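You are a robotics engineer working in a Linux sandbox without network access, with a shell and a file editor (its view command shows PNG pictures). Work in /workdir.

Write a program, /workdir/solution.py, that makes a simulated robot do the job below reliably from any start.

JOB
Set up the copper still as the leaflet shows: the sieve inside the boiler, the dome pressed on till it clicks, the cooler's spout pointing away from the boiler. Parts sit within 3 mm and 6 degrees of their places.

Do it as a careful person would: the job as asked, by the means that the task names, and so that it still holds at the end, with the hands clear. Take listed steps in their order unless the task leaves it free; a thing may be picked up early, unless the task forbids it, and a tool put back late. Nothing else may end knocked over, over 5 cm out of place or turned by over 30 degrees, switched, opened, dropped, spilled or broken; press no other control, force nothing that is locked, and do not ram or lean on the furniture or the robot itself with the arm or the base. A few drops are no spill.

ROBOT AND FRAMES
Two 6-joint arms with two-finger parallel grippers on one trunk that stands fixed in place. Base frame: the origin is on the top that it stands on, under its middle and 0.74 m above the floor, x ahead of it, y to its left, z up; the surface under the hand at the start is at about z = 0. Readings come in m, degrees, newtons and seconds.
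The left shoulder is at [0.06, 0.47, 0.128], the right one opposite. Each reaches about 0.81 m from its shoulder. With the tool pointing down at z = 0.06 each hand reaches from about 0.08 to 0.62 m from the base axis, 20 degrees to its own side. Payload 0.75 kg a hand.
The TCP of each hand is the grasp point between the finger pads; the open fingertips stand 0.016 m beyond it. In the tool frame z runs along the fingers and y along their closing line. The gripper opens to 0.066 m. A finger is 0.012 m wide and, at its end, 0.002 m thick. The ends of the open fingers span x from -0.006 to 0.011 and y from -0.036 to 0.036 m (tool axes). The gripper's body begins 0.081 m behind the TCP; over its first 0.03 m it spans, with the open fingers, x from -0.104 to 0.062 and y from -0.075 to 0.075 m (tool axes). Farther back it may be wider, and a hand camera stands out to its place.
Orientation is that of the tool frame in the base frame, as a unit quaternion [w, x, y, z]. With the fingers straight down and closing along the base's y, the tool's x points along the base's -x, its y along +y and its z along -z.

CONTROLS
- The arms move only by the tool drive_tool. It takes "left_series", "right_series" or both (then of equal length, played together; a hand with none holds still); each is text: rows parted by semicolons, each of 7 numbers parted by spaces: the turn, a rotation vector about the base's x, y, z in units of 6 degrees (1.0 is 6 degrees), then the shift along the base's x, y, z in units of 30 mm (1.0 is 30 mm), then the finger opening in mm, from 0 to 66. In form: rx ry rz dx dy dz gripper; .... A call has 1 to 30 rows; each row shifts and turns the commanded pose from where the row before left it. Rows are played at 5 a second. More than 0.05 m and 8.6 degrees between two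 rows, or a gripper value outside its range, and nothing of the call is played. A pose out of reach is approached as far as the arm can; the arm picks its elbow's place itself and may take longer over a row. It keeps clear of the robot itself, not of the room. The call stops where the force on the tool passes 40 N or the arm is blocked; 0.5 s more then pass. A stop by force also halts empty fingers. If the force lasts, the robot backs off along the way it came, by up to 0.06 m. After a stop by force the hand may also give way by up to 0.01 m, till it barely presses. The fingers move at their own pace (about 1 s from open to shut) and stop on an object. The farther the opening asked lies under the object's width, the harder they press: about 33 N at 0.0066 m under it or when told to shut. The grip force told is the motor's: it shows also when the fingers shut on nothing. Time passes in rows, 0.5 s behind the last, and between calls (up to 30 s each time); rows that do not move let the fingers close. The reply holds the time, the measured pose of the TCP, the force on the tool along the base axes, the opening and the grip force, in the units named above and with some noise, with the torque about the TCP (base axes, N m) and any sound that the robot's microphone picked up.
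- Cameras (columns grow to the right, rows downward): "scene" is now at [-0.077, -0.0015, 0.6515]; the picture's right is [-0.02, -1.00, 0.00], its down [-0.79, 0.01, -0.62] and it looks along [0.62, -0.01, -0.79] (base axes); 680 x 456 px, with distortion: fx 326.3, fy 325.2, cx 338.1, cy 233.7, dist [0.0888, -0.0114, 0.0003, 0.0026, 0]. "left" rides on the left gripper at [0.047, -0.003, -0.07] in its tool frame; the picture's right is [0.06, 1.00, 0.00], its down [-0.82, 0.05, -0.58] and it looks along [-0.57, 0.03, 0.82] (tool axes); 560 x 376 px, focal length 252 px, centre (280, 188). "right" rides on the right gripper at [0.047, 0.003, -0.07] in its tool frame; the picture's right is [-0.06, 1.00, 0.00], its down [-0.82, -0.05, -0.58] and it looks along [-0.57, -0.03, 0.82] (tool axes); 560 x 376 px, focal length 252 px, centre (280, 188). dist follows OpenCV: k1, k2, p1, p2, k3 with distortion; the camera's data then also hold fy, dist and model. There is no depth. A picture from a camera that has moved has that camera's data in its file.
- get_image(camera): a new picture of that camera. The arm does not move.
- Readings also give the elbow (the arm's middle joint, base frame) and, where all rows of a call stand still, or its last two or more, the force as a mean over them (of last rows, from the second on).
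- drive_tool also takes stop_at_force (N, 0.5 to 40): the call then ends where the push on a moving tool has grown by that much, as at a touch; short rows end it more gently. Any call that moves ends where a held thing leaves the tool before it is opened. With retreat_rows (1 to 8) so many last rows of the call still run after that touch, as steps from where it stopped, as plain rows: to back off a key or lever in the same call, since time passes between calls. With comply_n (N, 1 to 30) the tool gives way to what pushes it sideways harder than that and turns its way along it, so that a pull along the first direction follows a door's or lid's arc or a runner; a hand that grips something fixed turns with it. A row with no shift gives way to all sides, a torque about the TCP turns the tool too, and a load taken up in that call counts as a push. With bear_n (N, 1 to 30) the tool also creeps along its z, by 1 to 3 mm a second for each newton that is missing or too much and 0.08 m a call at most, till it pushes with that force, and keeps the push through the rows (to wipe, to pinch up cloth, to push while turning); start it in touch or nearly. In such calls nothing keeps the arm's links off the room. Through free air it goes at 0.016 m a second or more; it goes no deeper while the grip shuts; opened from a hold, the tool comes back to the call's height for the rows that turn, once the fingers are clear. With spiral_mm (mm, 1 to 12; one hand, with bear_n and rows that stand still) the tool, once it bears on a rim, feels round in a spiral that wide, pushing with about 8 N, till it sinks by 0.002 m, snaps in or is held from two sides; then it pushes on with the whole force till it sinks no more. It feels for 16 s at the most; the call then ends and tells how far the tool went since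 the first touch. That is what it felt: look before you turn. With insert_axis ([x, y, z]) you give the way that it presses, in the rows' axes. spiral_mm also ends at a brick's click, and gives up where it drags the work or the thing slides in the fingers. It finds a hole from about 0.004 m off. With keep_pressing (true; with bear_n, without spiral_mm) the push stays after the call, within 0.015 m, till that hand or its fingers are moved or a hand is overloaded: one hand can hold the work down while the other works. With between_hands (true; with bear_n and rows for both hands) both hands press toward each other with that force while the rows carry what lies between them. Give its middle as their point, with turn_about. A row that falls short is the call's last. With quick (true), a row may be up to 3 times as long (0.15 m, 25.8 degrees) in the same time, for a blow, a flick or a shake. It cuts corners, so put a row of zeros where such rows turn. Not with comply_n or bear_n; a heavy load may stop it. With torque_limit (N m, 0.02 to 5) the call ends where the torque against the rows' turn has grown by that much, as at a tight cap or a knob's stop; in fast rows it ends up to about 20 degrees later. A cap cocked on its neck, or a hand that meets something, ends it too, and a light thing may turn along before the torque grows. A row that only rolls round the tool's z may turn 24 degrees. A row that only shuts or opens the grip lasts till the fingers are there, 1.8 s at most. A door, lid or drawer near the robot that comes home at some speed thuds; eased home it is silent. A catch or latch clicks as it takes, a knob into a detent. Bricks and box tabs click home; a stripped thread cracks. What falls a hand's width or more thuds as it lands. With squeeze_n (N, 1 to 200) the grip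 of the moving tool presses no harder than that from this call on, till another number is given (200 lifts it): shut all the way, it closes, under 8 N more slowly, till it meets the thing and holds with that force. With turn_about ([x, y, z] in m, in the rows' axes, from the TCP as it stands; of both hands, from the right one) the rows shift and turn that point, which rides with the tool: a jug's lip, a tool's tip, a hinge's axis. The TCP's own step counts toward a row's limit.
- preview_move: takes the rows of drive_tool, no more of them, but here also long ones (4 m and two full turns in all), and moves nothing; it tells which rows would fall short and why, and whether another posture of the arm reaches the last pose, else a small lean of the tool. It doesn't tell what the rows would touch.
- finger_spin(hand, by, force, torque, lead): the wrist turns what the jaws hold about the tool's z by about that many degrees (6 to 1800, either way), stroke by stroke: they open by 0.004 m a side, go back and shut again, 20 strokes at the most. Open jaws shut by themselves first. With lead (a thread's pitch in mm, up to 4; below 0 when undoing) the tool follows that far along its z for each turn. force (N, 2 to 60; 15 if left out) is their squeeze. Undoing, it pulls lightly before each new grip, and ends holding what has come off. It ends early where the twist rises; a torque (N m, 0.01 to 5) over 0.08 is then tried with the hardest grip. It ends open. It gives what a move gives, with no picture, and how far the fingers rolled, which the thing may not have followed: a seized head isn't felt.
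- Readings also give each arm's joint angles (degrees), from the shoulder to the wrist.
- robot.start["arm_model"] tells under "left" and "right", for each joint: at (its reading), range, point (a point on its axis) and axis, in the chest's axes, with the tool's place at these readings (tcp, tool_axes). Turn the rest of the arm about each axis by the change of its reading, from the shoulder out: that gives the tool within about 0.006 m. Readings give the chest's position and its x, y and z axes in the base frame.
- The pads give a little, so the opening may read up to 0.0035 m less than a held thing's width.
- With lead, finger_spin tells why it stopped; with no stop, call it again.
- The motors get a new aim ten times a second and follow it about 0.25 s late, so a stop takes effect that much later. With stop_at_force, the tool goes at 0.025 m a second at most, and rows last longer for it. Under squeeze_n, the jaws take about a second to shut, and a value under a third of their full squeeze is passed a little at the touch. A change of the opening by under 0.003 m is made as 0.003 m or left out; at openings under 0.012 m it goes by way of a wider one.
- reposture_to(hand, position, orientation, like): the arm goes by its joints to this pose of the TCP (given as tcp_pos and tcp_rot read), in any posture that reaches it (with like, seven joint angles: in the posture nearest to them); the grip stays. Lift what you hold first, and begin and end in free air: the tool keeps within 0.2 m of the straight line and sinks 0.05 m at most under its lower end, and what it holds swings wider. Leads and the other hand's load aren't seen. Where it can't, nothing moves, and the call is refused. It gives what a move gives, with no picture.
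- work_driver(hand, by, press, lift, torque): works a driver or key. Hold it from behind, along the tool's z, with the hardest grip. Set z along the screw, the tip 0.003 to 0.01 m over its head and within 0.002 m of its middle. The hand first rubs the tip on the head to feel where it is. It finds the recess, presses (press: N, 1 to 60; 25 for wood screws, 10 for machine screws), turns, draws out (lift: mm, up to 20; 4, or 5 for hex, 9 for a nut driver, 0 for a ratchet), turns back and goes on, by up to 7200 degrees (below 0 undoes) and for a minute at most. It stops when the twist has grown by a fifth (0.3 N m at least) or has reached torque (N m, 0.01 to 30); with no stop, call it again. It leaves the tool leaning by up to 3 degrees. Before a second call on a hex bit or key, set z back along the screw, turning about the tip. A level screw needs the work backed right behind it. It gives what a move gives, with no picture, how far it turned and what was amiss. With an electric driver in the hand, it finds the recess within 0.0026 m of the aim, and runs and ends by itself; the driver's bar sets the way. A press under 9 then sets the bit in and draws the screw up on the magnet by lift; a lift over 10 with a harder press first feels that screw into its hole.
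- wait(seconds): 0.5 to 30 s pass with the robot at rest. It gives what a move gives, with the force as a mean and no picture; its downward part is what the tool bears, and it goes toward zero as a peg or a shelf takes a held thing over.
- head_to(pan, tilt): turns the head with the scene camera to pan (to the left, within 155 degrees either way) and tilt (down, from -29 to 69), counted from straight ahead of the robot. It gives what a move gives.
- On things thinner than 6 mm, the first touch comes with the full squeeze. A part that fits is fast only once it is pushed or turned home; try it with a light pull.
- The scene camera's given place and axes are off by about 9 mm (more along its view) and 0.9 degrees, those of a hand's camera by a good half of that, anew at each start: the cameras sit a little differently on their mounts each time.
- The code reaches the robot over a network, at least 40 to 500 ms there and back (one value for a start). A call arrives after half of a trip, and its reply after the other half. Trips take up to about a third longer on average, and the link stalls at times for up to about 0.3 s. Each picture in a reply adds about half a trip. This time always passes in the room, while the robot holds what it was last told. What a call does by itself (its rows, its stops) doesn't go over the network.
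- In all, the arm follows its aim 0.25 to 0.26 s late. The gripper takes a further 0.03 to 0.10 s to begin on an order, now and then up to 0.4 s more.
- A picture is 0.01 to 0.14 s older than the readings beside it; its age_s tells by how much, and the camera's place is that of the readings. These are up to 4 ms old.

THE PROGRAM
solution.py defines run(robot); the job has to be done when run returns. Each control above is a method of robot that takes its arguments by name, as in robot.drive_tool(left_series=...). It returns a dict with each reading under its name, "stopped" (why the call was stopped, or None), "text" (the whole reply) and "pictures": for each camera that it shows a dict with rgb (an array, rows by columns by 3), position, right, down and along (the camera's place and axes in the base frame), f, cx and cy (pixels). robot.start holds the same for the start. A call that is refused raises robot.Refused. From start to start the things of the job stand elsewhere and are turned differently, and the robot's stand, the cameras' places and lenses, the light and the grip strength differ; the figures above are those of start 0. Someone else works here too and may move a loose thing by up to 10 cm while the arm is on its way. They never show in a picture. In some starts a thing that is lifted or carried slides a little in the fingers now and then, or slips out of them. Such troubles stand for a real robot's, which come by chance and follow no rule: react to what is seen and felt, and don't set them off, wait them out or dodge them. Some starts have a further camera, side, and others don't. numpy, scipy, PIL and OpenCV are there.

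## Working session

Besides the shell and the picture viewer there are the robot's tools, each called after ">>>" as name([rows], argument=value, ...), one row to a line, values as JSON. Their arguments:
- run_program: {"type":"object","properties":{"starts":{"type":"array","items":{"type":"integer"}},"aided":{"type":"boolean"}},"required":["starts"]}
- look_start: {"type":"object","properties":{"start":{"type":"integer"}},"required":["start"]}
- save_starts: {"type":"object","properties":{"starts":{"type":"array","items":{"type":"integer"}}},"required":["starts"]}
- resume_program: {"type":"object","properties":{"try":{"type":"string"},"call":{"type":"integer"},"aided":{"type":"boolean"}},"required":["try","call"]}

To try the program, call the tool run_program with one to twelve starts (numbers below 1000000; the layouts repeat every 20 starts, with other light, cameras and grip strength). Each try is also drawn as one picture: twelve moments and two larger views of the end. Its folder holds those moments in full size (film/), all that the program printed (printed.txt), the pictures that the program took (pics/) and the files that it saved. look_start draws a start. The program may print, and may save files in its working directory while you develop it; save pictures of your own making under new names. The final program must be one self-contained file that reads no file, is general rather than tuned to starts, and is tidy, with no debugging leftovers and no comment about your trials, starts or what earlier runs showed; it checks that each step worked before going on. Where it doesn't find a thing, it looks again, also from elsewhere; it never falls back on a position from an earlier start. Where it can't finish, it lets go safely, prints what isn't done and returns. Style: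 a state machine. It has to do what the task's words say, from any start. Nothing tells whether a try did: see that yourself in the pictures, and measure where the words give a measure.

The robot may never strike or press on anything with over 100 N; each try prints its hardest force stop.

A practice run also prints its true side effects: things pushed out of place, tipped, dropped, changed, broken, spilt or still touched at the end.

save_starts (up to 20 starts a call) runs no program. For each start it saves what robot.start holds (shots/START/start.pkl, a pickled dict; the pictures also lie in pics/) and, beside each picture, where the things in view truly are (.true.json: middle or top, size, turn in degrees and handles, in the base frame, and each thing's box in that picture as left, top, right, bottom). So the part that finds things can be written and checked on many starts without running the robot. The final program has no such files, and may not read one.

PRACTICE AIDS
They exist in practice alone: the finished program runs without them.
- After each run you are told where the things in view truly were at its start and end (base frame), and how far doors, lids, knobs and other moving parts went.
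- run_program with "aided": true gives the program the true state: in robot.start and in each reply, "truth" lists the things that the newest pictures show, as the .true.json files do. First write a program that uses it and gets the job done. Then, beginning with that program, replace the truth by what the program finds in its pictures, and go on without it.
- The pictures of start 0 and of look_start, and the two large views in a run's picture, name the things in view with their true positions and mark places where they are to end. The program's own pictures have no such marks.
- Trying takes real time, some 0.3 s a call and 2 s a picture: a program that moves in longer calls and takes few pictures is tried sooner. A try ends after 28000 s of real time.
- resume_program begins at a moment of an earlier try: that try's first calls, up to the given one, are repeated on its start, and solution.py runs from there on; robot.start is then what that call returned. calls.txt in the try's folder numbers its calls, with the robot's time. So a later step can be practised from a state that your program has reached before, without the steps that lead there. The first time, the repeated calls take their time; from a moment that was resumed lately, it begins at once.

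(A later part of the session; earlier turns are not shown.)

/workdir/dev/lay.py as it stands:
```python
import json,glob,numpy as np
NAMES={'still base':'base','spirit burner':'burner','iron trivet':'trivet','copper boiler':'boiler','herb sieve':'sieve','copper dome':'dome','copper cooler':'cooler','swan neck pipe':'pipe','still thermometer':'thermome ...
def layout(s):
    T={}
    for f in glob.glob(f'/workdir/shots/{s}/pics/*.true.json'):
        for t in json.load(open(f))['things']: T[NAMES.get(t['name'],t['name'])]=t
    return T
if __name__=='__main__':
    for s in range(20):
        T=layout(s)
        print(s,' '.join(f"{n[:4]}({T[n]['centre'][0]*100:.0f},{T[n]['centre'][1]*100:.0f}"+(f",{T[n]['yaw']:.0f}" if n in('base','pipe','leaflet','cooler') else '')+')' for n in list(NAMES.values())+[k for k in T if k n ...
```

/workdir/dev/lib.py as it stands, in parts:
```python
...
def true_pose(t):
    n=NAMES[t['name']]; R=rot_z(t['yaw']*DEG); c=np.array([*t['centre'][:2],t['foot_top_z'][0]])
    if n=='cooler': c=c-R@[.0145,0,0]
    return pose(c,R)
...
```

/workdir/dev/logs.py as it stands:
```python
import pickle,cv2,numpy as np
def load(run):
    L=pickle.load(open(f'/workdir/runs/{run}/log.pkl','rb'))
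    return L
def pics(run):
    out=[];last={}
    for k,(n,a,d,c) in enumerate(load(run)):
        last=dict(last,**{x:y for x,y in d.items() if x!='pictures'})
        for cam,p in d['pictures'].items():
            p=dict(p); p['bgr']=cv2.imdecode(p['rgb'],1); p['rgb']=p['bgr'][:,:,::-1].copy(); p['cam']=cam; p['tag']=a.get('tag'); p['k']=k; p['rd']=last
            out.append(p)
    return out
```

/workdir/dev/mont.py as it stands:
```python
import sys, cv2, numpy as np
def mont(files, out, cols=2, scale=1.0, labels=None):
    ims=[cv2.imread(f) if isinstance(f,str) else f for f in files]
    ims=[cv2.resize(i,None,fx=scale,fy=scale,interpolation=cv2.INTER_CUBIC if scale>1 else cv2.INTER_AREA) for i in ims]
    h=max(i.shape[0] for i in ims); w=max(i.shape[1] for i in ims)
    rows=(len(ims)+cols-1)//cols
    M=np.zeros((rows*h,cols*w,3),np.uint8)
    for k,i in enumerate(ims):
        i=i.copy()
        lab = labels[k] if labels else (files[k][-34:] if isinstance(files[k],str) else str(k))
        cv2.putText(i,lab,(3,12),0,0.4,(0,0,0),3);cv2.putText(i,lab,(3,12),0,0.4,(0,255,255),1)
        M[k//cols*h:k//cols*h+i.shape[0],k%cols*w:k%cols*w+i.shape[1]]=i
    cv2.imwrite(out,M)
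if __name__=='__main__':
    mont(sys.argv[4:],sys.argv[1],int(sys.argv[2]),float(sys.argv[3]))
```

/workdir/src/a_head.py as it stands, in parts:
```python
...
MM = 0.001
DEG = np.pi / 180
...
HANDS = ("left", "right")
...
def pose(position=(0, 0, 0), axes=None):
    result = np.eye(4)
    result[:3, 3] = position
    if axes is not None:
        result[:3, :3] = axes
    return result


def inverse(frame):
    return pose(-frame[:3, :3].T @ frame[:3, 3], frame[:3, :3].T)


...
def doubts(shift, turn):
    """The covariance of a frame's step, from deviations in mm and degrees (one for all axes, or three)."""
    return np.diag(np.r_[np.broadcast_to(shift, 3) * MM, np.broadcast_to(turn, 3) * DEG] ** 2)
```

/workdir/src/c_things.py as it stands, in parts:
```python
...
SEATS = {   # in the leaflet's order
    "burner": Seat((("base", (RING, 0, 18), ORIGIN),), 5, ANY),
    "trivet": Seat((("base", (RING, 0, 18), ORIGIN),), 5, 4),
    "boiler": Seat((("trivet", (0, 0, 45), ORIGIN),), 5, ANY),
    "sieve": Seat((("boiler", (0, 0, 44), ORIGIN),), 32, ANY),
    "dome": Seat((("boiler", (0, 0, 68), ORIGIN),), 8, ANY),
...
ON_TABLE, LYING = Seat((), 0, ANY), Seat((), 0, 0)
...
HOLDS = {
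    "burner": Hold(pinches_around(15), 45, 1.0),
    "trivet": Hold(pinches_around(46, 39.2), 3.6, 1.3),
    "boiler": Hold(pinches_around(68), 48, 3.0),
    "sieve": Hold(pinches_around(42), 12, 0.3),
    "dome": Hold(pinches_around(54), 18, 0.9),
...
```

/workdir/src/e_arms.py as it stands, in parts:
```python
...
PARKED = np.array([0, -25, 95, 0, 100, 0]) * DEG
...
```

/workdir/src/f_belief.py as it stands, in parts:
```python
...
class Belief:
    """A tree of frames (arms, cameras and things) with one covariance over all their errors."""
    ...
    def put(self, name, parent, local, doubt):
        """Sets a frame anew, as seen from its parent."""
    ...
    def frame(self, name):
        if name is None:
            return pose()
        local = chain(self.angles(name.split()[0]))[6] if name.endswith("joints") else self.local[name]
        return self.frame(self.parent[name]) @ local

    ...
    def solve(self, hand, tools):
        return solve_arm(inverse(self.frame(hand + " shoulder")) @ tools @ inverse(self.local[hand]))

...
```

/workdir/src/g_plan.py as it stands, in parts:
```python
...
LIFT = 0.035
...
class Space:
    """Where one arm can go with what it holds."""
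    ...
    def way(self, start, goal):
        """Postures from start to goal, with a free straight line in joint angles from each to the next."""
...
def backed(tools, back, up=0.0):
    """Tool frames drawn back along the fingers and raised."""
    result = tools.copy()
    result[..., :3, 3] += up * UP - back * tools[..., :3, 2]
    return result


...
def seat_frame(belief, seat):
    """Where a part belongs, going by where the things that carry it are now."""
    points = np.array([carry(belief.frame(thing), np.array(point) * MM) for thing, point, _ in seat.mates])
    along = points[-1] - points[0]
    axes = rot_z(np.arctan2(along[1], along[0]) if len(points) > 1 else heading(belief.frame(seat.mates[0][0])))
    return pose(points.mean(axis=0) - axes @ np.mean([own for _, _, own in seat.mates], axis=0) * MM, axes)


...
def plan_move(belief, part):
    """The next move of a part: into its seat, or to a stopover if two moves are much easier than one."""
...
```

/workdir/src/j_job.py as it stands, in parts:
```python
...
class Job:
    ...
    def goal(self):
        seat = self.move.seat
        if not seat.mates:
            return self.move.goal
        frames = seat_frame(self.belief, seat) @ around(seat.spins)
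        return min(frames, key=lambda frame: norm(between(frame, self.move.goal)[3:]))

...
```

```bash
cd /workdir && cat src/h_drive.py src/i_look.py
```

```text
# ---------------------------------------------------------------- driving

STIFFNESS = np.array([1.5, 4.7, 4.0, 1.5, 1.7, 0.3]) / DEG      # N m a radian
FRICTION = np.array([0.25, 0.6, 0.45, 0.1, 0.08, 0.32]) * DEG   # how far a moving joint trails its aim
BRISK, STEADY, GENTLE = 0.036, 0.022, 0.005                     # m a row
WIGGLE = np.outer([1, -1, 1, -1, 0], [0, 0, 0, 0, 0, DEG])      # the arm heeds tiny steps only while it is in motion


def sag(angles, load):
    """How far the weight of the arm and of its load turns each joint from its aim."""
    frames = chain(angles)
    weights = ((2, frames[2, :3, 3], 8.4), (3, frames[3, :3, 3], 4.4), (6, carry(frames[6], (-0.015, 0, -0.11)), 8.3))
    torque = sum(-weight * jacobian(frames, point)[2] * (np.arange(6) < count) for count, point, weight in weights)
    loaded = -load * jacobian(frames, carry(frames[6], PINCH))[2] / STIFFNESS
    return torque * np.array([0.15, 0.15, 0.15, 0.6, 0.6, 0.6]) * DEG + loaded


def within_reach(hand, postures):
    if not np.isfinite(postures).all():
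        raise Setback(f"the {hand} arm can't reach that far")
    return postures


class Rig:
    """The robot's controls. Every reading goes into the belief, and every move allows for the joints' sag and friction."""

    def __init__(self, robot):
        self.robot, self.belief = robot, Belief()
        self.lead = {hand: np.zeros(6) for hand in HANDS}   # of each aim over its joint, sag aside
        self.free_lead = dict(self.lead)                    # as it was when the tool last moved freely
        self.grip = dict.fromkeys(HANDS, WIDE_OPEN)
        self.load = dict.fromkeys(HANDS, 0.0)
        self.tool_read, self.reply = {}, {}
        self.note(robot.start)
        self.aim = {hand: angles - sag(angles, 0) for hand, angles in self.belief.reading.items()}
        for hand in HANDS:
            self.belief.local[hand + " camera"] = inverse(self.tool_read[hand]) @ self.picture(hand).told

    def note(self, reply):
        self.reply = {**self.reply, **reply}
        for hand in HANDS:
            axes = Rotation.from_quat(np.roll(self.reply[hand + "_tcp_rot"], -1)).as_matrix()
            self.tool_read[hand] = tool = pose(self.reply[hand + "_tcp_pos"], axes)
            angles = np.delete(self.reply[hand + "_joint angles"], 2) * DEG * JOINT_SIGNS[hand]
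            frames, scale = SHOULDERS[hand] @ chain(angles), np.repeat([DEG / MM, 1], 3)
            slopes = jacobian(frames, tool[:3, 3]) * scale[:, None]
            angles += np.linalg.solve(slopes.T @ slopes + np.eye(6), slopes.T @ (between(frames[6], tool) * scale))
            self.belief.read_arm(hand, angles, self.reply[hand + "_finger_gap"])

    def picture(self, camera):
        picture = Picture(self.robot.get_image(camera=camera)["pictures"][camera])
        if camera == "scene":
            self.belief.local["head"] = picture.told
        return picture

    def drive(self, hand, readings, leads, **options):
        """Plays a row for each posture that the arm is to read."""
        aims = np.array([self.aim[hand]] + [angles - sag(angles, self.load[hand]) + lead for angles, lead in zip(readings, leads)])
        tools = chain(aims)[:, 6]
        steps = [between(a, b) for a, b in zip(tools, tools[1:])]
        rows = [np.r_[step[3:] / (6 * DEG), step[:3] / (30 * MM), self.grip[hand] / MM] for step in steps]
        series = "; ".join(" ".join(f"{value:.5f}" for value in row) for row in rows)
        self.note(self.robot.drive_tool(**{hand + "_series": series}, **options))
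        now = self.belief.reading[hand]
        self.aim[hand] = now if self.reply["stopped"] else aims[-1]
        self.lead[hand] = self.aim[hand] - now + sag(now, self.load[hand])
        if self.reply["stopped"]:
            raise Setback(f"the {hand} arm was stopped: {self.reply['stopped']}")

    def follow(self, hand, postures, pace):
        """Goes smoothly through the postures."""
        path = within_reach(hand, np.array([self.belief.angles(hand), *postures])) - self.belief.offset[hand]
        path = np.concatenate([np.linspace(a, b, 2 + int(norm(b - a) / 0.05)) for a, b in zip(path, path[1:])])
        tools = chain(path)[:, 6]
        steps = np.array([between(a, b) for a, b in zip(tools, tools[1:])])
        lengths = np.max([np.linalg.norm(steps[:, :3], axis=1), 0.29 * np.linalg.norm(steps[:, 3:], axis=1),
                          0.2 * np.abs(np.diff(path, axis=0)).max(axis=1)], axis=0)
        along = np.r_[0, np.cumsum(lengths + 1e-9)] / pace
        stops = np.linspace(0, along[-1], 2 + int(along[-1] / 22))
        for first, last in zip(stops, stops[1:]):
            speeds = np.convolve(np.ones(1 + int(last - first)), np.ones(1 + min(3, int(last - first))))
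            shares = first + (last - first) * np.r_[0, np.cumsum(speeds), speeds.sum()] / speeds.sum()
            self.glide(hand, np.array([np.interp(shares, along, column) for column in path.T]).T)

    def glide(self, hand, readings):
        """Drives with each aim ahead of its joint by the friction. What a joint then misses by is allowed for next time."""
        start, lead, leads = self.belief.reading[hand], np.clip(self.lead[hand], -FRICTION, FRICTION), []
        for way in np.sign(np.diff(readings, axis=0)) * (np.ptp(readings, axis=0) > 0.1 * DEG):
            lead = np.where(way == 0, lead, way * FRICTION)
            leads.append(lead)
        self.drive(hand, readings, leads + [lead])
        drift = (self.lead[hand] - lead) * (np.abs(self.belief.reading[hand] - start) > 1.5 * DEG)
        self.aim[hand], self.lead[hand] = self.aim[hand] - 0.7 * drift, self.lead[hand] - 0.7 * drift
        self.free_lead[hand] = self.lead[hand]

    def travel(self, space, goal, pace=BRISK):
        if sweep(within_reach(space.hand, goal) - self.belief.angles(space.hand)) > 0.004:
            for posture in space.way(self.belief.angles(space.hand), goal):
                self.follow(space.hand, [posture], pace)

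    def reach(self, hand, tool, pace=GENTLE):
        """Moves the tool to a frame in a straight line."""
        start = self.belief.frame(hand)
        step = between(start, tool)
        shares = np.linspace(0, 1, 2 + int(norm(step[:3]) / 0.008))[1:]
        self.follow(hand, self.belief.solve(hand, np.array([nudged(start, share * step) for share in shares])), pace)

    def shift(self, hand, shift, pace=GENTLE):
        self.reach(hand, shifted(self.belief.frame(hand), shift), pace)

    def inch(self, hand, way, advance, point, shift, twist):
        """Advances a little along a way. Meanwhile the wrist, which sticks least, shifts a point
        of the tool across that way and twists about it. Returns how far that point advanced."""
        tool = self.belief.frame(hand)
        wrist = carry(tool, (0, 0, -HAND))
        across = np.eye(3) - np.outer(way, way)
        slopes = np.r_[across @ lever(point - wrist)[:3, 3:], [0.08 * way], 0.015 * np.eye(3)]
        turn = np.linalg.lstsq(slopes, np.r_[across @ shift, 0.08 * twist, 0, 0, 0], rcond=None)[0]
        goal = self.belief.solve(hand, pose(wrist + advance * way, rot(turn)) @ shifted(tool, -wrist))
        change = within_reach(hand, goal) - self.belief.angles(hand)
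        self.drive(hand, self.belief.reading[hand] + np.outer([0.4, 0.8, 1, 1, 1], change), self.lead[hand] + WIGGLE)
        gone = (carry(self.belief.frame(hand) @ inverse(tool), point) - point) @ way
        if gone > 0.7 * advance:
            self.free_lead[hand] = self.lead[hand]
        return gone

    def push(self, hand, point, force):
        """Bears on what the tool touches with a force at a point, in the present posture."""
        frames = self.belief.frame(hand + " shoulder") @ chain(self.belief.angles(hand))
        lead = self.free_lead[hand] + jacobian(frames, point)[:3].T @ force / STIFFNESS
        self.drive(hand, 4 * [self.belief.reading[hand]], np.linspace(self.lead[hand], lead, 5)[1:])

    def set_fingers(self, hand, opening, **options):
        self.grip[hand] = opening
        self.drive(hand, 2 * [self.belief.reading[hand]], 2 * [self.lead[hand]], **options)

    def turn_head(self, pan, tilt):
        self.note(self.robot.head_to(pan=pan, tilt=tilt))


# ---------------------------------------------------------------- finding things

ABOVE_ALL = 0.11    # no loose thing stands higher
STANDING_DOUBT = doubts((20, 20, 0.2), (0.1, 0.1, 10))
FALLEN_DOUBT = doubts((6, 6, 10), 12)
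NUDGE_DOUBT = doubts((4, 4, 0), (0, 0, 3))
HELD_DOUBT = doubts((0.5, 0.2, 0.5), (1, 2, 0.5))
SLIDE_DOUBT = doubts((4, 1, 4), (3, 8, 3))
BY_SIZE = sorted(SHAPES, key=lambda name: -SHAPES[name].radius)


class Lookout:
    """Finds the things and keeps the belief true to what the cameras show."""

    def __init__(self, rig):
        self.rig, self.belief = rig, rig.belief
        self.missing = set(SHAPES)  # things to be found; those that were known still count as obstacles
        self.unturned = set()       # things whose heading isn't settled
        self.fallen = set()         # parts that may lie anyhow
        self.refuted = []           # things, and the places where a close look didn't find them

    def loose(self):
        return [name for name in self.belief.things() if self.belief.parent[name] is None]

    def lose(self, name):
        self.missing.add(name)
        self.refuted.append((name, self.belief.frame(name)[:3, 3]))

    def drop(self, name):
        """Takes a part that left the fingers to lie on whatever is under it, until it is seen."""
        frame = self.belief.frame(name)
        fall = min(frame[2, 3], cast(frame[:3, 3], -UP[None], self.belief.bodies(name, *HANDS))[0][0])
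        self.belief.put(name, None, shifted(frame, -fall * UP), FALLEN_DOUBT)
        self.fallen.add(name)

    def view(self, camera, picture, name):
        return picture, self.belief.frame(camera + " camera"), self.belief.in_sight(camera, name)

    def look(self, camera, *names):
        """Measures the named things in a new picture."""
        picture, fits = self.rig.picture(camera), {}
        for name in names:
            slack = SLIDE_DOUBT if self.belief.parent[name] in HANDS else NUDGE_DOUBT
            fits[name] = self.belief.measure(picture, camera, name, slack)
        return fits

    def review(self, camera, searching=True):
        """Checks the loose things in a new picture, and searches it for those that aren't where they were."""
        picture = self.rig.picture(camera)
        if camera in HANDS:
            self.belief.measure(picture, camera, camera)
        qualities = self.belief.measure_all(picture, camera, [name for name in self.loose() if name not in self.fallen])
        for name in BY_SIZE if searching else ():
            if qualities.get(name, 0) > SURE_FIT:
                self.missing.discard(name)
            elif qualities.get(name, 1) < 0.3 and camera in HANDS and name != "leaflet":
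                self.lose(name)
            if qualities.get(name, 1) < GOOD_FIT or name in self.missing:
                self.find(picture, camera, name)
        for name in self.unturned - self.missing:
            self.turn(picture, camera, name)
        return picture

    def stances(self, name):
        return np.concatenate([upright_stances(name)] + ([fallen_stances(name)] if name in self.fallen else []))

    def find(self, picture, camera, name):
        shape, view = SHAPES[name], self.view(camera, picture, name)
        doubted = [place for other, place in self.refuted if other == name]
        for found in search(view, shape, self.stances(name), doubts(2, (0.5, 0.5, 8))):
            wanted = SURE_FIT + 0.15 * any(norm(found.frame[:3, 3] - place) < 0.015 for place in doubted)
            whole = len(trace(picture, view[1], (shape, found.frame)))
            if found.quality > wanted and found.length > whole / 2 and self.is_vacant(name, found.frame):
                if name in self.fallen:
                    self.found(name, found.frame, FALLEN_DOUBT)
                else:
                    place = *found.frame[:2, 3], upright_stances(name)[0, 2, 3]
                    self.found(name, pose(place, rot_z(heading(found.frame))), STANDING_DOUBT)
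                self.belief.measure(picture, camera, name)
                return

    def found(self, name, frame, doubt):
        self.belief.put(name, None, frame, doubt)
        self.missing.discard(name)
        if name in ("rest", "trivet", "cooler"):
            self.unturned.add(name)

    def is_vacant(self, name, frame):
        """Whether no other thing takes up that place."""
        points = carry(frame, (SHAPES[name].balls[:, :3] + SHAPES[name].middle) / 2)
        others = [other for other in set(self.belief.things()) - self.missing - self.fallen - {name} if {name, other} != {"pipe", "rest"}]
        return all(np.mean(SHAPES[other].distance(carry(inverse(self.belief.frame(other)), points)) < MM) < 0.2 for other in others)

    def turn(self, picture, camera, name):
        """Settles a thing's heading if one fits the picture clearly best."""
        belief, frame = self.belief, self.belief.frame(name)
        turns = around(2) if name == "rest" else headings(name)
        spin = np.zeros((6, 6))
        spin[3:, 3:] = np.outer(frame[:3, 2], frame[:3, 2]) * (6 * DEG) ** 2
        eye, others, doubt = belief.frame(camera + " camera"), belief.in_sight(camera, name), belief.doubt_between(name, camera + " camera")
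        fits = [fit(picture, eye, (SHAPES[name], turned), others, doubt + spin) for turned in frame @ turns]
        scores = np.array([found.length * (found.quality - GOOD_FIT) for found in fits])
        best, period = fits[scores.argmax()], PERIODS[name] * DEG
        apart = np.array([wrap(heading(inverse(best.frame) @ found.frame) * 2 * np.pi / period) for found in fits]) * period / (2 * np.pi)
        margin = scores.max() - scores[np.abs(apart) > 20 * DEG].max(initial=0)
        if margin > 3:
            belief.local[name] = frame @ pose(axes=rot_z(heading(inverse(frame) @ best.frame)))
            belief.loosen(name, spin)
            belief.measure(picture, camera, name)
        if margin > 8 and camera in HANDS:
            self.unturned.discard(name)
        return margin

    def park(self, hand):
        if sweep(self.belief.reading[hand] - PARKED) > 0.03:
            self.rig.travel(Space(self.belief, hand), PARKED + self.belief.offset[hand])

    def scan(self):
        """Looks over the table with the head, to the sides too if something is missing."""
        self.review("scene")
        if self.missing - {"leaflet"}:
            for pan in (28, -28, 0):
                self.rig.turn_head(pan, 55)
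                self.review("scene")

    def visit(self, hand, points, distances, visited, watched=(), opening=NEARLY_SHUT):
        """Brings a hand's camera over one of the points, in a posture unlike those visited. Tells whether there was one."""
        postures = np.concatenate([viewpoints(self.belief, hand, point, distances, (-20, 0, 20, 40)) for point in points])
        novelty = np.full(len(postures), 5.0)
        for other in visited:
            novelty = np.minimum(novelty, np.linalg.norm((postures - other) * [2, 2, 1.5, 1.2, 1.2, 0.5], axis=1))
        space = Space(self.belief, hand, floor=ABOVE_ALL)
        posture = best_view(space, postures, -novelty, watched)
        if posture is not None:
            self.rig.grip[hand] = opening
            self.rig.travel(space, posture)
            visited.append(posture)
        return posture is not None

    def calibrate(self):
        """Looks at the things from several postures of each arm, which tells how far the arms are from their readings."""
        belief, records = self.belief, []
        for hand in HANDS:
            points = [belief.frame(name)[:3, 3] for name in self.loose() if name != "leaflet"]
            points = [(2 * point + np.mean(points, axis=0)) / 3 for point in points]
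            visited = []
            for k, opening in enumerate((WIDE_OPEN, 0.03, WIDE_OPEN, NEARLY_SHUT, NEARLY_SHUT, NEARLY_SHUT)):
                if self.visit(hand, points if k else [np.mean(points, axis=0)], (0.26, 0.33) if k else (0.35,), visited, (), opening):
                    records.append((hand, self.review(hand, searching=k > 1), dict(belief.reading), dict(belief.opening)))
            self.park(hand)
        records.append(("scene", self.rig.picture("scene"), dict(belief.reading), dict(belief.opening)))
        belief.start_over()
        for camera, picture, readings, openings in records:
            for hand in HANDS:
                belief.read_arm(hand, readings[hand], openings[hand])
            if camera in HANDS:
                belief.measure(picture, camera, camera)
            belief.measure_all(picture, camera, self.loose())

    def comb(self, hands):
        """Looks down on the table with the hands' cameras till everything is found and its heading is settled."""
        for hand in hands:
            visited, side = [], np.sign(SHOULDERS[hand][1, 3])
            for name in 2 * self.loose():
                body = SHAPES[name], self.belief.frame(name)
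                if name in self.unturned and self.visit(hand, [body[1][:3, 3]], (0.24, 0.3), visited, [body]):
                    self.review(hand)
            for x, y in ((0.5, 0.1), (0.52, 0.33), (0.25, 0.3), (0.22, 0.05)):
                if self.missing - {"leaflet"} and self.visit(hand, [(x, side * y, 0)], (0.3, 0.36), visited):
                    self.review(hand)
            self.park(hand)

    def inspect(self, name, hands):
        """Settles how a fallen part lies, from close views of the place where it is thought to be."""
        belief, shape, views = self.belief, SHAPES[name], []
        body = shape, belief.frame(name)
        place = carry(body[1], shape.middle)
        for hand in sorted(hands, key=lambda hand: norm(SHOULDERS[hand][:3, 3] - place)):
            visited = []
            while len(views) < 3 and self.visit(hand, [place], (0.23, 0.3), visited, [body]):
                views.append(self.view(hand, self.review(hand, searching=False), name))
            self.park(hand)
        frames = [body[1]]
        for view, height in itertools.product(views, {0, 0.04 * round(shape.lowest(body[1]) / 0.04)}):
            frames += [found.frame for found in search(view, shape, pose(height * UP) @ self.stances(name), FALLEN_DOUBT, place, 0.15)[:5]]
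        fits = [fit_views(views, shape, frame, 4 * FALLEN_DOUBT) for frame in frames if views]
        fits = [found for found in fits if found.quality > 0.6 and shape.lowest(found.frame) > -3 * MM and self.is_vacant(name, found.frame)]
        if not fits:
            self.lose(name)
            return
        frame = max(fits, key=lambda found: np.sqrt(found.length) * (found.quality - GOOD_FIT)).frame
        if name not in PERIODS:
            frame = frame @ pose(axes=rot_z(np.arctan2(frame[2, 1], frame[2, 0])))
        self.found(name, shifted(frame, max(0, -shape.lowest(frame)) * UP), doubts(1, 2))
        self.fallen.discard(name)
```

```bash
cd /workdir && cat src/j_job.py dev/tail.py dev/build.py dev/lib.py dev/t4.py dev/sum.sh dev/pp.sh dev/ed.py
```

```text
# ---------------------------------------------------------------- the job

MOST_TRIES = 10     # with one part
MOST_SETBACKS = 4   # within one try


class Job:
    """The state machine. Each state is a method that returns the next state; a setback leads to `recover`."""

    def __init__(self, robot):
        self.rig = Rig(robot)
        self.belief, self.lookout = self.rig.belief, Lookout(self.rig)
        self.done, self.tries, self.setbacks, self.calibrated = [], collections.Counter(), 0, False
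        self.part, self.move, self.way_back, self.helper = None, None, None, None

    def run(self):
        state = self.clear_view
        while state:
            try:
                state = state()
            except (Setback, self.rig.robot.Refused) as setback:
                print(f"Setback: {setback}")
                self.setbacks += 1
                state = self.recover if self.setbacks <= MOST_SETBACKS else self.report

    # ---- states

    def clear_view(self):
        for hand in HANDS:
            posture = self.belief.angles(hand)
            raised = posture + np.array([0, -20, 10, 0, 0, 0]) * DEG
            for goal in (raised, np.r_[posture[0], PARKED[1:]], PARKED):
                self.rig.follow(hand, [goal], BRISK)
        self.rig.turn_head(0, 55)
        return self.survey

    def survey(self):
        lookout, free = self.lookout, [hand for hand in HANDS if not self.belief.held(hand)]
        for hand in sorted(free, key=lambda hand: hand != self.helper):
            lookout.park(hand)
        for name in lookout.fallen.intersection(self.belief.things()) - lookout.missing:
            lookout.inspect(name, free)
        lookout.scan()
        if not self.calibrated and len(lookout.loose()) > 3:
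            return self.calibrate
        lookout.comb(free)
        return self.choose

    def calibrate(self):
        self.lookout.calibrate()
        self.calibrated = True
        return self.survey

    def choose(self):
        self.part = next((part for part in SEATS if part not in self.done), None)
        self.tries[self.part] += 1
        self.setbacks = 0
        if self.part is None or self.tries[self.part] > MOST_TRIES + 2 * self.holding():
            return self.report
        if {"base", self.part} & (self.lookout.missing | self.lookout.fallen):
            self.lookout.fallen |= {self.part} & self.lookout.missing
            return self.survey
        if self.holding():
            return self.bring
        self.move = plan_move(self.belief, self.part)
        if self.move is None:
            print(f"Neither hand can take the {self.part} as it lies.")
            self.lookout.fallen.add(self.part)
            self.tries[self.part] += 3
            return self.survey
        return self.approach

    def approach(self):
        belief, rig, part, hand = self.belief, self.rig, self.part, self.move.hand
        rig.grip[hand] = clear_opening(part)
        rig.travel(Space(belief, hand), belief.solve(hand, backed(self.at_part(), 0.05, 0.04)))
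        self.spot()
        for back in (0.03, 0.015):
            rig.reach(hand, backed(self.at_part(), back), 2 * GENTLE)
            self.spot()
        self.close_in(0.015)
        self.close_in(0)
        self.spot()
        self.close_in(0)
        return self.grasp

    def grasp(self):
        belief, rig, part, hand = self.belief, self.rig, self.part, self.move.hand
        source = self.source()
        self.way_back = self.move._replace(goal=belief.frame(part), seat=source)
        rig.set_fingers(hand, 0.0)
        if not -3.5 * MM < belief.opening[hand] - HOLDS[part].width * MM < 3 * MM or belief.opening[hand] < MM:
            raise Setback(f"the fingers did not close on the {part}")
        belief.loosen(part, doubts((1, 1, 0.2), 1))
        belief.attach(part, hand)
        rig.load[hand] = HOLDS[part].weight
        rig.shift(hand, (LIFT + source.depth * MM) * UP)
        belief.loosen(part, HELD_DOUBT)
        self.lookout.look(hand, part)
        return self.bring

    def bring(self):
        belief, hand = self.belief, self.move.hand
        self.move = self.tries[self.part] <= MOST_TRIES and plan_move(belief, self.part) or self.way_back
        self.rig.travel(Space(belief, hand), belief.solve(hand, self.over_goal(LIFT)), STEADY)
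        self.call_helper()
        self.watch()
        self.rig.reach(hand, self.over_goal(0.009))
        self.watch()
        return self.insert

    def insert(self):
        self.lower(2.5 * MM)
        self.watch()
        self.lower(-np.inf)
        self.rig.load[self.move.hand] = 0
        self.watch()
        if not self.sits(extra_height=3 * MM * self.clicks()):
            raise Setback(f"the {self.part} did not sink into its place")
        return self.press if self.clicks() else self.release

    def press(self):
        for force in (8, 12, 16, 20, 24, 28, 31):
            self.bear(force)
            if any(sound in self.rig.reply["text"] for sound in ("snap", "click")):
                return self.release
        raise Setback(f"the {self.part} did not click")

    def release(self):
        belief, part, seat = self.belief, self.part, self.move.seat
        self.bear(0)
        belief.attach(part, seat.mates[0][0] if seat is SEATS[part] else None)
        belief.loosen(part, doubts(1.5, 2))
        self.let_go()
        return self.check

    def check(self):
        for camera in (self.helper, self.move.hand):
            self.lookout.look(camera, *self.carriers(), self.part)
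        if self.move.seat is SEATS[self.part]:
            if not self.sits():
                raise Setback(f"the {self.part} does not sit in its place")
            self.done.append(self.part)
        if self.move.seat is LYING:
            self.lookout.fallen.add(self.part)
        return self.survey

    def recover(self):
        belief, part = self.belief, self.part
        if self.holding() and belief.opening[self.move.hand] < 0.4 * HOLDS[part].width * MM:
            self.lookout.drop(part)
        if self.holding():
            self.rig.load[self.move.hand] = HOLDS[part].weight
            self.bear(0)
            if Space(belief, self.move.hand).clearance(belief.angles(self.move.hand)[None])[0] < ROOMY / 2:
                self.rig.shift(self.move.hand, LIFT * UP)
        elif self.move:
            self.let_go()
        return self.survey

    def report(self):
        left = [part for part in SEATS if part not in self.done]
        print("Not in place: " + ", ".join(left) + "." if left else "The still is set up.")

    # ---- taking a part

    def holding(self):
        return self.move is not None and self.belief.held(self.move.hand) is not None

    def at_part(self):
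        return self.belief.frame(self.part) @ self.move.grip

    def source(self):
        """The seat that the part is taken out of."""
        for seat in (SEATS[self.part], IN_REST, IN_STAND):
            if all(name in self.belief.things() for name, _, _ in seat.mates):
                if norm(between(seat_frame(self.belief, seat), self.belief.frame(self.part))[:3]) < 0.012:
                    return seat
        return ON_TABLE if lean(self.belief.frame(self.part)) < 20 * DEG else LYING

    def spot(self):
        self.belief.loosen(self.part, doubts((1, 1, 0), (0, 0, 0.5)))
        if self.lookout.look(self.move.hand, self.part)[self.part].quality < 0.4:
            self.lookout.lose(self.part)
            raise Setback(f"the {self.part} is not where it was")

    def close_in(self, back):
        """Centres the open fingers on the part, so far back from where they hold it."""
        for _ in range(10):
            tool, goal = self.belief.frame(self.move.hand), backed(self.at_part(), back)
            off, way = carry(goal, PINCH) - carry(tool, PINCH), tool[:3, 2]
            if norm(np.cross(off, way)) < 0.7 * MM and off @ way < MM:
                break
            self.rig.inch(self.move.hand, way, np.clip(0.8 * off @ way, 0, 5 * MM), carry(tool, PINCH), 0.8 * off,
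                          0.5 * between(tool, goal)[3:] @ way)

    def let_go(self):
        hand = self.move.hand
        self.rig.load[hand] = 0
        self.rig.set_fingers(hand, max(self.rig.grip[hand], clear_opening(self.part)))
        tool = self.belief.frame(hand)
        self.rig.reach(hand, backed(tool, 0.03))
        self.rig.reach(hand, backed(tool, 0.05, 0.04), 2 * GENTLE)

    # ---- setting a part down

    def clicks(self):
        return self.move.seat is SEATS["dome"]

    def carriers(self):
        """The things that bear the part in its seat, from the table up."""
        names = set()
        for name, _, _ in self.move.seat.mates:
            while name:
                names.add(name)
                name = self.belief.parent[name]
        return [name for name in SHAPES if name in names]

    def goal(self):
        seat = self.move.seat
        if not seat.mates:
            return self.move.goal
        frames = seat_frame(self.belief, seat) @ around(seat.spins)
        return min(frames, key=lambda frame: norm(between(frame, self.move.goal)[3:]))

    def over_goal(self, height):
        """The tool frame that holds the part at a height over the rim of its seat."""
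        return shifted(self.goal(), (self.move.seat.depth * MM + height) * UP) @ inverse(self.belief.local[self.part])

    def misfit(self):
        """The part's mating points, the way from each to its place, and the turn that is still wanted."""
        seat, frame, goal = self.move.seat, self.belief.frame(self.part), self.goal()
        points = np.array([own for _, _, own in seat.mates] or [ORIGIN]) * MM
        twist = wrap(heading(goal) - heading(frame)) * (0 < seat.spins < ANY)
        return carry(frame, points), carry(goal, points) - carry(frame, points), twist

    def sits(self, extra_height=0.0):
        _, off, twist = self.misfit()
        tilt = lean(inverse(self.goal()) @ self.belief.frame(self.part))
        near = np.linalg.norm(off[:, :2], axis=1).max() < 3 * MM and -off[:, 2].min() < 2.5 * MM + extra_height
        return not self.move.seat.mates or near and max(tilt, abs(twist)) < 6 * DEG

    def call_helper(self):
        """Brings the other hand's camera to where it sees the part and its seat from the side."""
        belief, part, hand, other = self.belief, self.part, self.move.hand, OTHER[self.move.hand]
        low = self.over_goal(0)
        space = Space(belief, other, extra=belief.arm_bodies(hand, within_reach(hand, belief.solve(hand, low))))
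        point = carry(self.goal(), SHAPES[part].middle * [0, 0, 0.6])
        postures = viewpoints(belief, other, point, (0.16, 0.2, 0.26, 0.34), (25, 40, 55))
        eyes = (belief.tool(other, postures) @ belief.local[other + " camera"])[:, :3, 3] - point
        costs = 8 * np.linalg.norm(eyes, axis=1) + 1.5 * (1 - (unit(eyes) @ low[:3, 1]) ** 2)
        watched = [(SHAPES[name], belief.frame(name)) for name in (part, *(mate[0] for mate in self.move.seat.mates))]
        posture = best_view(space, postures, costs, watched)
        self.helper = "scene" if posture is None else other
        if posture is not None:
            self.rig.grip[other] = NEARLY_SHUT
            self.rig.travel(space, posture)

    def watch(self):
        """Measures the held part and what is to bear it, with both cameras."""
        self.belief.loosen(self.part, HELD_DOUBT)
        names = [*self.carriers(), self.part]
        fits = [self.lookout.look(camera, *names) for camera in (self.helper, self.move.hand)]
        for name in (self.part, *(mate[0] for mate in self.move.seat.mates)):
            if max(found[name].quality for found in fits) < GOOD_FIT:
                if name in self.lookout.loose():
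                    self.lookout.lose(name)
                raise Setback(f"the {name} is not where it was")

    def lower(self, height):
        """Lowers the part, keeping it in line with its seat, to a height over the rim or till it bears on something."""
        stalled, trims, depth = 0.0, 0, self.move.seat.depth * MM
        for _ in range(50):
            points, off, twist = self.misfit()
            over_rim, aside = -off[:, 2].max() - depth, np.linalg.norm(off[:, :2], axis=1).max()
            if over_rim < height + MM or stalled > (3 * MM if over_rim + depth < 1.5 * MM else 7 * MM):
                return
            trimming = depth and 0 < over_rim < 3.5 * MM and aside > (0.7 + 0.05 * trims) * MM
            advance = 0 if trimming else 2 * MM
            gain = 0.55 if over_rim > 0 else 0.5 * ramp(aside, 0.7 * MM, 2.5 * MM)
            gone = self.rig.inch(self.move.hand, -UP, advance, points.mean(axis=0), gain * off.mean(axis=0), -gain * twist)
            trims += bool(trimming)
            stalled = 0 if gone > MM and over_rim + depth > -2 * MM else stalled + advance - min(gone, MM)
        raise Setback(f"the {self.part} did not come to rest")

    def bear(self, force):
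        self.rig.push(self.move.hand, carry(self.belief.frame(self.move.hand), PINCH), -force * UP)


def run(robot):
    Job(robot).run()


# ================================================================ DEV
import pickle, traceback, time as _time
np.set_printoptions(precision=2, suppress=True, linewidth=200)
U6 = np.array([MM] * 3 + [DEG] * 3)
NAMES = {'still base':'base','spirit burner':'burner','iron trivet':'trivet','copper boiler':'boiler','herb sieve':'sieve','copper dome':'dome','copper cooler':'cooler','swan neck pipe':'pipe','still thermometer':'thermometer','small wooden stand':'stand','pipe rest':'rest','leaflet':'leaflet'}
LOG, TRUTH, DEV = [], {}, dict(job=None, state='', npic=0)
def true_pose(t):
    n=NAMES[t['name']]; R=rot_z(t['yaw']*DEG); c=np.array([*t['centre'][:2],t['foot_top_z'][0]])
    if n=='cooler': c=c-R@[.0145,0,0]
    return pose(c,R)
class Spy:
    def __init__(s, r): s.r = r; s.start = r.start; s.Refused = r.Refused; s.n = 0; s.keep(r.start)
    def keep(s, rep):
        for t in rep.get('truth') or []:
            if t['name'] in NAMES: TRUTH[NAMES[t['name']]] = t
    def __getattr__(s, name):
        def call(**a):
            rep = getattr(s.r, name)(**a); s.n += 1; s.keep(rep)
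            d = {k: v for k, v in rep.items() if k != 'pictures'}
            d['pictures'] = {c: {k: v for k, v in p.items() if k != 'rgb'} for c, p in (rep.get('pictures') or {}).items()}
            for p in (rep.get('pictures') or {}).values(): p['call'] = s.n
            LOG.append(('call', s.n, DEV['state'], name, a, d))
            return rep
        return call
def patch(cls, name):
    def deco(f):
        old = getattr(cls, name)
        setattr(cls, name, functools.wraps(old)(lambda *a, **k: f(old, *a, **k)))
    return deco
@patch(Picture, '__init__')
def _(old, self, data): old(self, data); self.call = data.get('call')
@patch(Belief, 'measure')
def _(old, self, picture, camera, name, *a, **k):
    cam, f0, S = self.frame(camera + ' camera'), self.frame(name), self.doubt_between(name, camera + ' camera')
    world = {n: self.frame(n) for n in self.things()}; arms = {h: (self.frame(h + ' shoulder'), self.angles(h), self.opening[h]) for h in HANDS}
    f = old(self, picture, camera, name, *a, **k); e = between(f0, f.frame)
    LOG.append(('fit', picture.call, DEV['state'], camera, name, cam, f0, S, tuple(f), world, arms))
    if f.length >= 12 and (DEV['state'] not in ('calibrate', 'survey') or f.quality < .5):
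        print(f'      fit#{picture.call} {camera[0]} {name} q{f.quality:.2f}x{f.length} d{e / U6} m{np.sqrt(e @ np.linalg.solve(S, e)):.1f}')
    return f
@patch(Rig, 'drive')
def _(old, self, hand, readings, leads, **o):
    q0, l0 = self.belief.reading[hand], self.lead[hand]
    try: return old(self, hand, readings, leads, **o)
    finally:
        q = self.belief.reading[hand]; r = self.reply; job = DEV['job']; extra = ''
        LOG.append(('drive', self.robot.n, DEV['state'], hand, q0, l0, np.array(readings), np.array(leads), q, r[hand + '_wrist_force'], r[hand + '_torque']))
        if DEV['state'] in ('insert', 'press') and job.part in self.belief.local:
            try: m = job.misfit(); extra = f' off{m[1].ravel() / MM} tw{m[2] / DEG:.1f} lean{lean(self.belief.frame(job.part)) / DEG:.1f}'
            except Exception: pass
        sound = [l for l in r['text'].split('\n') if not l.startswith(('time', 'left_', 'right_', 'chest', 'head')) and l.strip()]
        print(f"    #{self.robot.n} t{r['time']:.0f} {hand[0]} n{len(readings)} go{between(chain(q0)[6], chain(readings[-1])[6])[:3] / MM} miss{between(chain(readings[-1])[6], chain(q)[6])[:3] / MM} F{r[hand + '_wrist_force']} gap{r[hand + '_finger_gap'] / MM:.1f}/{r[hand + '_finger_force']}{extra}", *[x[:200] for x in sound])
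@patch(Lookout, 'find')
def _(old, self, picture, camera, name):
    t0 = _time.process_time(); old(self, picture, camera, name); B = self.belief; t = TRUTH.get(name)
    print(f'    find#{picture.call} {camera[0]} {name}', (B.frame(name)[:3, 3] / MM).round() if name not in self.missing else 'NONE', f'yaw{heading(B.frame(name)) / DEG:.0f} lean{lean(B.frame(name)) / DEG:.0f}' if name not in self.missing else '', t and (t['centre'], t['yaw'], t['tilt']), f'{_time.process_time() - t0:.1f}s')
@patch(Lookout, 'turn')
def _(old, self, picture, camera, name):
    m = old(self, picture, camera, name); t = TRUTH.get(name)
    print(f'    turn#{picture.call} {camera[0]} {name} margin {m:.0f} yaw{heading(self.belief.frame(name)) / DEG:.0f}', name in self.unturned, t and t['yaw'])
@patch(Lookout, 'inspect')
def _(old, self, name, hands):
    t0 = _time.process_time(); old(self, name, hands); f = self.belief.frame(name); t = TRUTH.get(name)
    print(f'    inspect#{self.rig.robot.n} {name}', 'NONE' if name in self.missing else '', (carry(f, SHAPES[name].middle) / MM).round(), f'lean{lean(f) / DEG:.0f} low{SHAPES[name].lowest(f) / MM:.1f}', t and (t['centre'], t['foot_top_z'], t['tilt']), f'{_time.process_time() - t0:.1f}s')
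def watch_state(name):
    @patch(Job, name)
    def _(old, self, *a):
        DEV['state'] = name; m = self.move
        print(f"== {name} {self.part} #{self.rig.robot.n} cpu{_time.process_time():.0f}", f'{m.hand} tilt{np.arccos(np.clip(-m.grip[2, 2], -1, 1)) / DEG * np.sign(-m.grip[2, 0] + 1e-6):.0f} cost{m.cost:.1f}' if name == 'approach' else '')
        try: return old(self, *a)
        finally:
          if name in ('grasp', 'insert', 'press', 'check') and self.part in self.belief.local:
            B = self.belief; f = B.frame(self.part); t = TRUTH.get(self.part)
            print('   est', self.part, f[:3, 3] / MM, f'lean{lean(f) / DEG:.1f} in base', between(pose(), inverse(B.frame('base')) @ f) / U6, 'truth', t and (t['centre'], t['foot_top_z'], t['tilt'], t['yaw']))
            if B.parent[self.part] in HANDS: print('   in hand', between(inverse(m.grip), B.local[self.part]) / U6)
for _n in STATES.split():
    if hasattr(Job, _n): watch_state(_n)
def run(robot):
    try:
        job = DEV['job'] = Job(Spy(robot)); job.run()
        print('DONE', job.done, {k: v for k, v in job.tries.items() if v > 1}, f'cpu{_time.process_time():.0f}')
    except Exception: print(traceback.format_exc())
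    finally:
        pickle.dump(LOG, open('log.pkl', 'wb')); print(' ' * 3000)
import glob,sys
s=''.join(open(f).read() for f in sorted(glob.glob('/workdir/src/*.py')))
if 'final' not in sys.argv:
    s+="\nSTATES='clear_view survey calibrate choose approach grasp bring insert press release check recover report'\n"
    for x in sys.argv[1:]: s+=open(f'/workdir/dev/x_{x}.py').read()
    s+=open('/workdir/dev/tail.py').read()
compile(s,'solution.py','exec'); open('/workdir/solution.py','w').write(s); print(len(s.split('\n')),'lines')
import sys,json,os,glob,time,pickle
sys.path.insert(0,'/workdir/dev')
for f in sorted(glob.glob('/workdir/src/*.py')): exec(compile(open(f).read(),f,'exec'))
from mont import mont
from lay import layout,NAMES
import logs
cv2.setNumThreads(1)
np.set_printoptions(precision=2,suppress=True,linewidth=170)
U6=np.array([MM]*3+[DEG]*3)
def true_pose(t):
    n=NAMES[t['name']]; R=rot_z(t['yaw']*DEG); c=np.array([*t['centre'][:2],t['foot_top_z'][0]])
    if n=='cooler': c=c-R@[.0145,0,0]
    return pose(c,R)
def canvas(pic,scale=2): return cv2.resize(pic.rgb[:,:,::-1].clip(0,255).astype(np.uint8),None,fx=scale,fy=scale,interpolation=cv2.INTER_CUBIC)
def dots(im,px,scale=2,col=(0,255,0)):
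    for u in px:
        x,y=np.round((u+.5)*scale-.5).astype(int)
        if 0<=x<im.shape[1] and 0<=y<im.shape[0]: im[y:y+1+(scale>2),x:x+2]=col
def silhouette(im,pic,cam,bodies,scale=2,col=(0,255,0)):
    w,h=pic.size; g=np.mgrid[0:h:2,0:w:2][::-1].reshape(2,-1).T
    d=cast(cam[:3,3],pic.rays(cam,g),bodies)[0].reshape((h+1)//2,-1)
    m=cv2.resize(np.isfinite(d).astype(np.uint8),im.shape[1::-1],interpolation=cv2.INTER_LINEAR)
    cv2.drawContours(im,cv2.findContours(m,cv2.RETR_LIST,cv2.CHAIN_APPROX_NONE)[0],-1,col,1)
from lib import *
def world(s):
    B=Belief()
    for n,t in layout(s).items(): B.put(n,None,true_pose(t),doubts(1,1))
    for h in HANDS: B.local[h+' camera']=pose((.047,0,-.07))
    return B
def play(B,label):
    out=[]; t0=time.time()
    for part in SEATS:
        for k in range(3):
            try: m=plan_move(B,part)
            except Setback as e: out.append(f'{part[:4]}:FAIL'); B.put(part,None,seat_frame(B,SEATS[part]),doubts(1,1)); break
            w=''
            try:
                t=B.frame(part)@m.grip; q1=B.solve(m.hand,backed(t,.05,.04)); w+=str(len(Space(B,m.hand).way(PARKED,q1)))
                q2=B.solve(m.hand,backed(t,0,LIFT)); q3=B.solve(m.hand,backed(m.goal@m.grip,0,LIFT+m.seat.depth*MM))
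                w+=str(len(Space(B,m.hand,HOLDS[part].width*MM,(part,inverse(m.grip))).way(q2,q3)))
            except Setback as e: w+='NOWAY'
            out.append(f"{part[:4]}:{m.hand[0].upper()}{np.arccos(-m.grip[2,2])/DEG*np.sign(-m.grip[2,0]+1e-6):.0f}/{m.cost:.1f}{'' if m.seat is SEATS[part] else '*'}[{w}]")
            B.put(part,None,m.goal,doubts(1,1))
            if m.seat is SEATS[part]: break
    print(label,f'{time.time()-t0:.0f}s',' '.join(out),flush=True)
if __name__=='__main__':
    for s in map(int,sys.argv[1:]): play(world(s),s)
#!/bin/bash
# sum.sh RUNPREFIX [regex]
for d in /workdir/runs/$1*; do echo "--- $(basename $d)"; grep -E "${2:-Setback|DONE|Not in|Error}" $d/printed.txt | sed -E 's/(left|right) joints allow.*\]//; s/  */ /g; s/\[ /[/g' | cut -c1-${3:-170} | uniq -c | sed -E 's/^ *1 //; s/^ *//' | head -${4:-14}; done
#!/bin/bash
# pp.sh run from-regex lines
awk "/$2/{f=1} f" /workdir/runs/$1/printed.txt | sed -E 's/(left|right) joints allow.*\]//; s/  */ /g; s/\[ /[/g' | cut -c1-${4:-190} | head -${3:-40}
def sub(f,a,b):
    f='/workdir/'+f; s=open(f).read(); assert s.count(a)==1,(f,a,s.count(a)); open(f,'w').write(s.replace(a,b))
def cut(f,a,b,new):
    f='/workdir/'+f; s=open(f).read(); i=s.index(a); j=s.index(b,i+1) if b else len(s); open(f,'w').write(s[:i]+new+s[j:])
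```

```bash
cd /workdir && cat > dev/t4.py <<'EOF'
from lib import *
def world(s):
    B=Belief()
    for n,t in layout(s).items(): B.put(n,None,true_pose(t),doubts(1,1))
    for h,sg in zip(HANDS,(1,-1)): B.local[h+' camera']=pose((.047,-.003*sg,-.07),Rotation.from_matrix(np.c_[[.06*sg,1,0],[-.82,.05*sg,-.58],[-.57,.03*sg,.82]]).as_matrix())
    return B
def one(B,part,out,tries=5):
    for k in range(tries):
        m=plan_move(B,part)
        if m is None: out.append(f'{part[:4]}:FAIL'); B.put(part,None,seat_frame(B,SEATS[part]),doubts(1,1)); return False
        w=''
        try:
            t=B.frame(part)@m.grip; q1=B.solve(m.hand,backed(t,.05,.04)); w+=str(len(Space(B,m.hand).way(PARKED,q1)))
            q2=B.solve(m.hand,backed(t,0,LIFT+.014*(part in('pipe','thermometer')))); q3=B.solve(m.hand,backed(m.goal@m.grip,0,LIFT+m.seat.depth*MM))
            B.put(part,m.hand,inverse(m.grip),doubts(1,1)); B.reading[m.hand]=q2
            w+=str(len(Space(B,m.hand,HOLDS[part].width*MM).way(q2,q3)))
        except Setback as e: w+='NOWAY'
        B.reading[m.hand]=PARKED
        out.append(f"{part[:4]}:{m.hand[0].upper()}{np.arccos(-m.grip[2,2])/DEG*np.sign(-m.grip[2,0]+1e-6):.0f}/{m.cost:.1f}{'' if m.seat is SEATS[part] else '~' if m.seat is LYING else '*'}[{w}]")
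        B.put(part,None,m.goal,doubts(1,1))
        if m.seat is SEATS[part]: return True
    return False
def play(B,label):
    out=[]; t0=time.time()
    for part in SEATS: one(B,part,out)
    print(label,f'{time.time()-t0:.0f}s',' '.join(out),flush=True)
if __name__=='__main__':
    for s in map(int,sys.argv[1:]): play(world(s),s)
EOF
export OMP_NUM_THREADS=1 OPENBLAS_NUM_THREADS=1; cd dev; (python t4.py 0 1 2 3 4 5 6 7 8 9 > ../tmp/o1.txt 2>&1 &) ; python t4.py 10 11 12 13 14 15 16 17 18 19 > ../tmp/o2.txt 2>&1; sleep 5; cat ../tmp/o1.txt ../tmp/o2.txt
```

```text
0 1s burn:L0/1.4[11] triv:L0/0.9[12] boil:L25/0.6[11] siev:L0/1.3[12] dome:R25/0.9[12] cool:R-12/0.3[11] pipe:R19/0.8[11] ther:R35/1.5[11]
1 2s burn:L0/1.4[11] triv:L-12/1.1[12] boil:L12/0.1[12] siev:L0/1.4[12] dome:L25/1.1[12] cool:L12/0.1[12] pipe:L-36/2.9[11] ther:R0/5.9*[11] ther:L35/1.6[11]
2 2s burn:L0/1.4[11] triv:L0/0.9[12] boil:L25/0.6[12] siev:L12/1.8[12] dome:L12/0.1[12] cool:R12/0.4[11] pipe:R29/1.2[11] ther:R55/7.0[13]
3 2s burn:L0/1.4[11] triv:L0/0.9[12] boil:L12/0.3[12] siev:L0/1.3[12] dome:L25/0.6[12] cool:R-25/0.9[12] pipe:R29/1.9[11] ther:L12/0.2[22]
4 2s burn:L0/1.4[11] triv:L0/0.9[12] boil:L0/0.0[12] siev:L-12/1.8[12] dome:L12/0.1[12] cool:R55/3.8[12] pipe:L-37/2.5[12] ther:R-45/4.6[11]
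5 2s burn:L0/1.4[11] triv:L0/0.9[12] boil:L0/0.0[12] siev:L0/1.4[12] dome:R0/4.1*[11] dome:L12/0.1[12] cool:L35/2.1[12] pipe:L-35/1.8[23] ther:L25/2.6[21]
6 2s burn:L0/1.4[12] triv:L0/0.9[12] boil:L-12/0.1[11] siev:L0/1.3[12] dome:L12/0.2[12] cool:R45/3.5[12] pipe:R-46/3.4[12] ther:L12/0.1[22]
7 1s burn:L-12/2.3[12] triv:L0/0.9[12] boil:L12/0.1[11] siev:L-12/2.2[12] dome:R-35/1.4[12] cool:L25/0.7[11] pipe:R32/2.0[11] ther:R45/2.5[12]
8 2s burn:L0/1.4[11] triv:L0/0.9[12] boil:L0/0.0[12] siev:L0/1.3[12] dome:L35/1.1[12] cool:R-25/0.8[12] pipe:R-38/2.2[12] ther:L55/4.6[21]
9 1s burn:L-12/2.1[11] triv:L12/1.1[12] boil:L25/0.6[12] siev:L25/2.6[12] dome:R25/0.6[12] cool:R0/0.2[11] pipe:R19/0.6[11] ther:R35/1.4[11]
10 1s burn:L12/2.3[11] triv:L-12/1.3[12] boil:L25/0.6[12] siev:L25/2.8[11] dome:R0/0.0[12] cool:R-12/0.3[12] pipe:R-14/0.7[11] ther:R12/0.1[12]
11 2s burn:L0/1.4[11] triv:L0/0.9[12] boil:L12/0.1[12] siev:L-12/1.9[12] dome:R55/3.5[12] cool:L35/1.6[11] pipe:R51/3.9[12] ther:L25/0.6[22]
12 2s burn:L0/1.4[11] triv:L0/0.9[13] boil:L0/0.0[12] siev:L12/1.8[12] dome:L25/0.6[12] cool:R-25/0.8[12] pipe:R32/1.7[11] ther:R35/1.5[12]
13 2s burn:L0/1.4[11] triv:L0/1.0[12] boil:L0/0.0[12] siev:L0/1.3[12] dome:L0/0.0[12] cool:R-12/0.3[11] pipe:R25/0.9[11] ther:L12/4.1[11]
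14 1s burn:R25/2.9[11] triv:L25/1.5[13] boil:L35/1.5[12] siev:L-35/3.2[12] dome:R12/0.1[12] cool:R-12/0.1[11] pipe:R0/0.2[11] ther:R12/0.3[12]
15 2s burn:L0/1.4[11] triv:L0/0.9[12] boil:L12/0.1[12] siev:L12/1.9[12] dome:L12/0.1[12] cool:R-12/0.3[11] pipe:R29/1.2[11] ther:L45/2.0[22]
16 2s burn:L12/2.3[12] triv:L0/0.9[12] boil:L0/0.0[12] siev:L-12/1.9[12] dome:L25/0.6[12] cool:R0/4.7*[12] cool:L25/0.7[12] pipe:R-45/4.5[13] ther:R35/1.5[12]
17 2s burn:L0/1.4[11] triv:L0/0.9[13] boil:L25/0.7[12] siev:L12/1.8[12] dome:R12/0.1[12] cool:R-25/0.9[12] pipe:R-18/0.7[11] ther:R12/0.6[12]
18 2s burn:L12/2.0[12] triv:L0/0.9[12] boil:L0/0.0[11] siev:L0/1.3[12] dome:L25/0.6[12] cool:R35/1.4[12] pipe:L-42/2.8[11] ther:R12/6.1*[11] ther:L35/1.6[11]
19 1s burn:L0/1.4[11] triv:L0/0.9[12] boil:L12/0.1[12] siev:L12/1.8[12] dome:L25/0.6[12] cool:R-12/0.5[12] pipe:R29/1.4[12] ther:R55/3.2[12]
```

```bash
cd /workdir && python dev/build.py
```

```text
2057 lines
```

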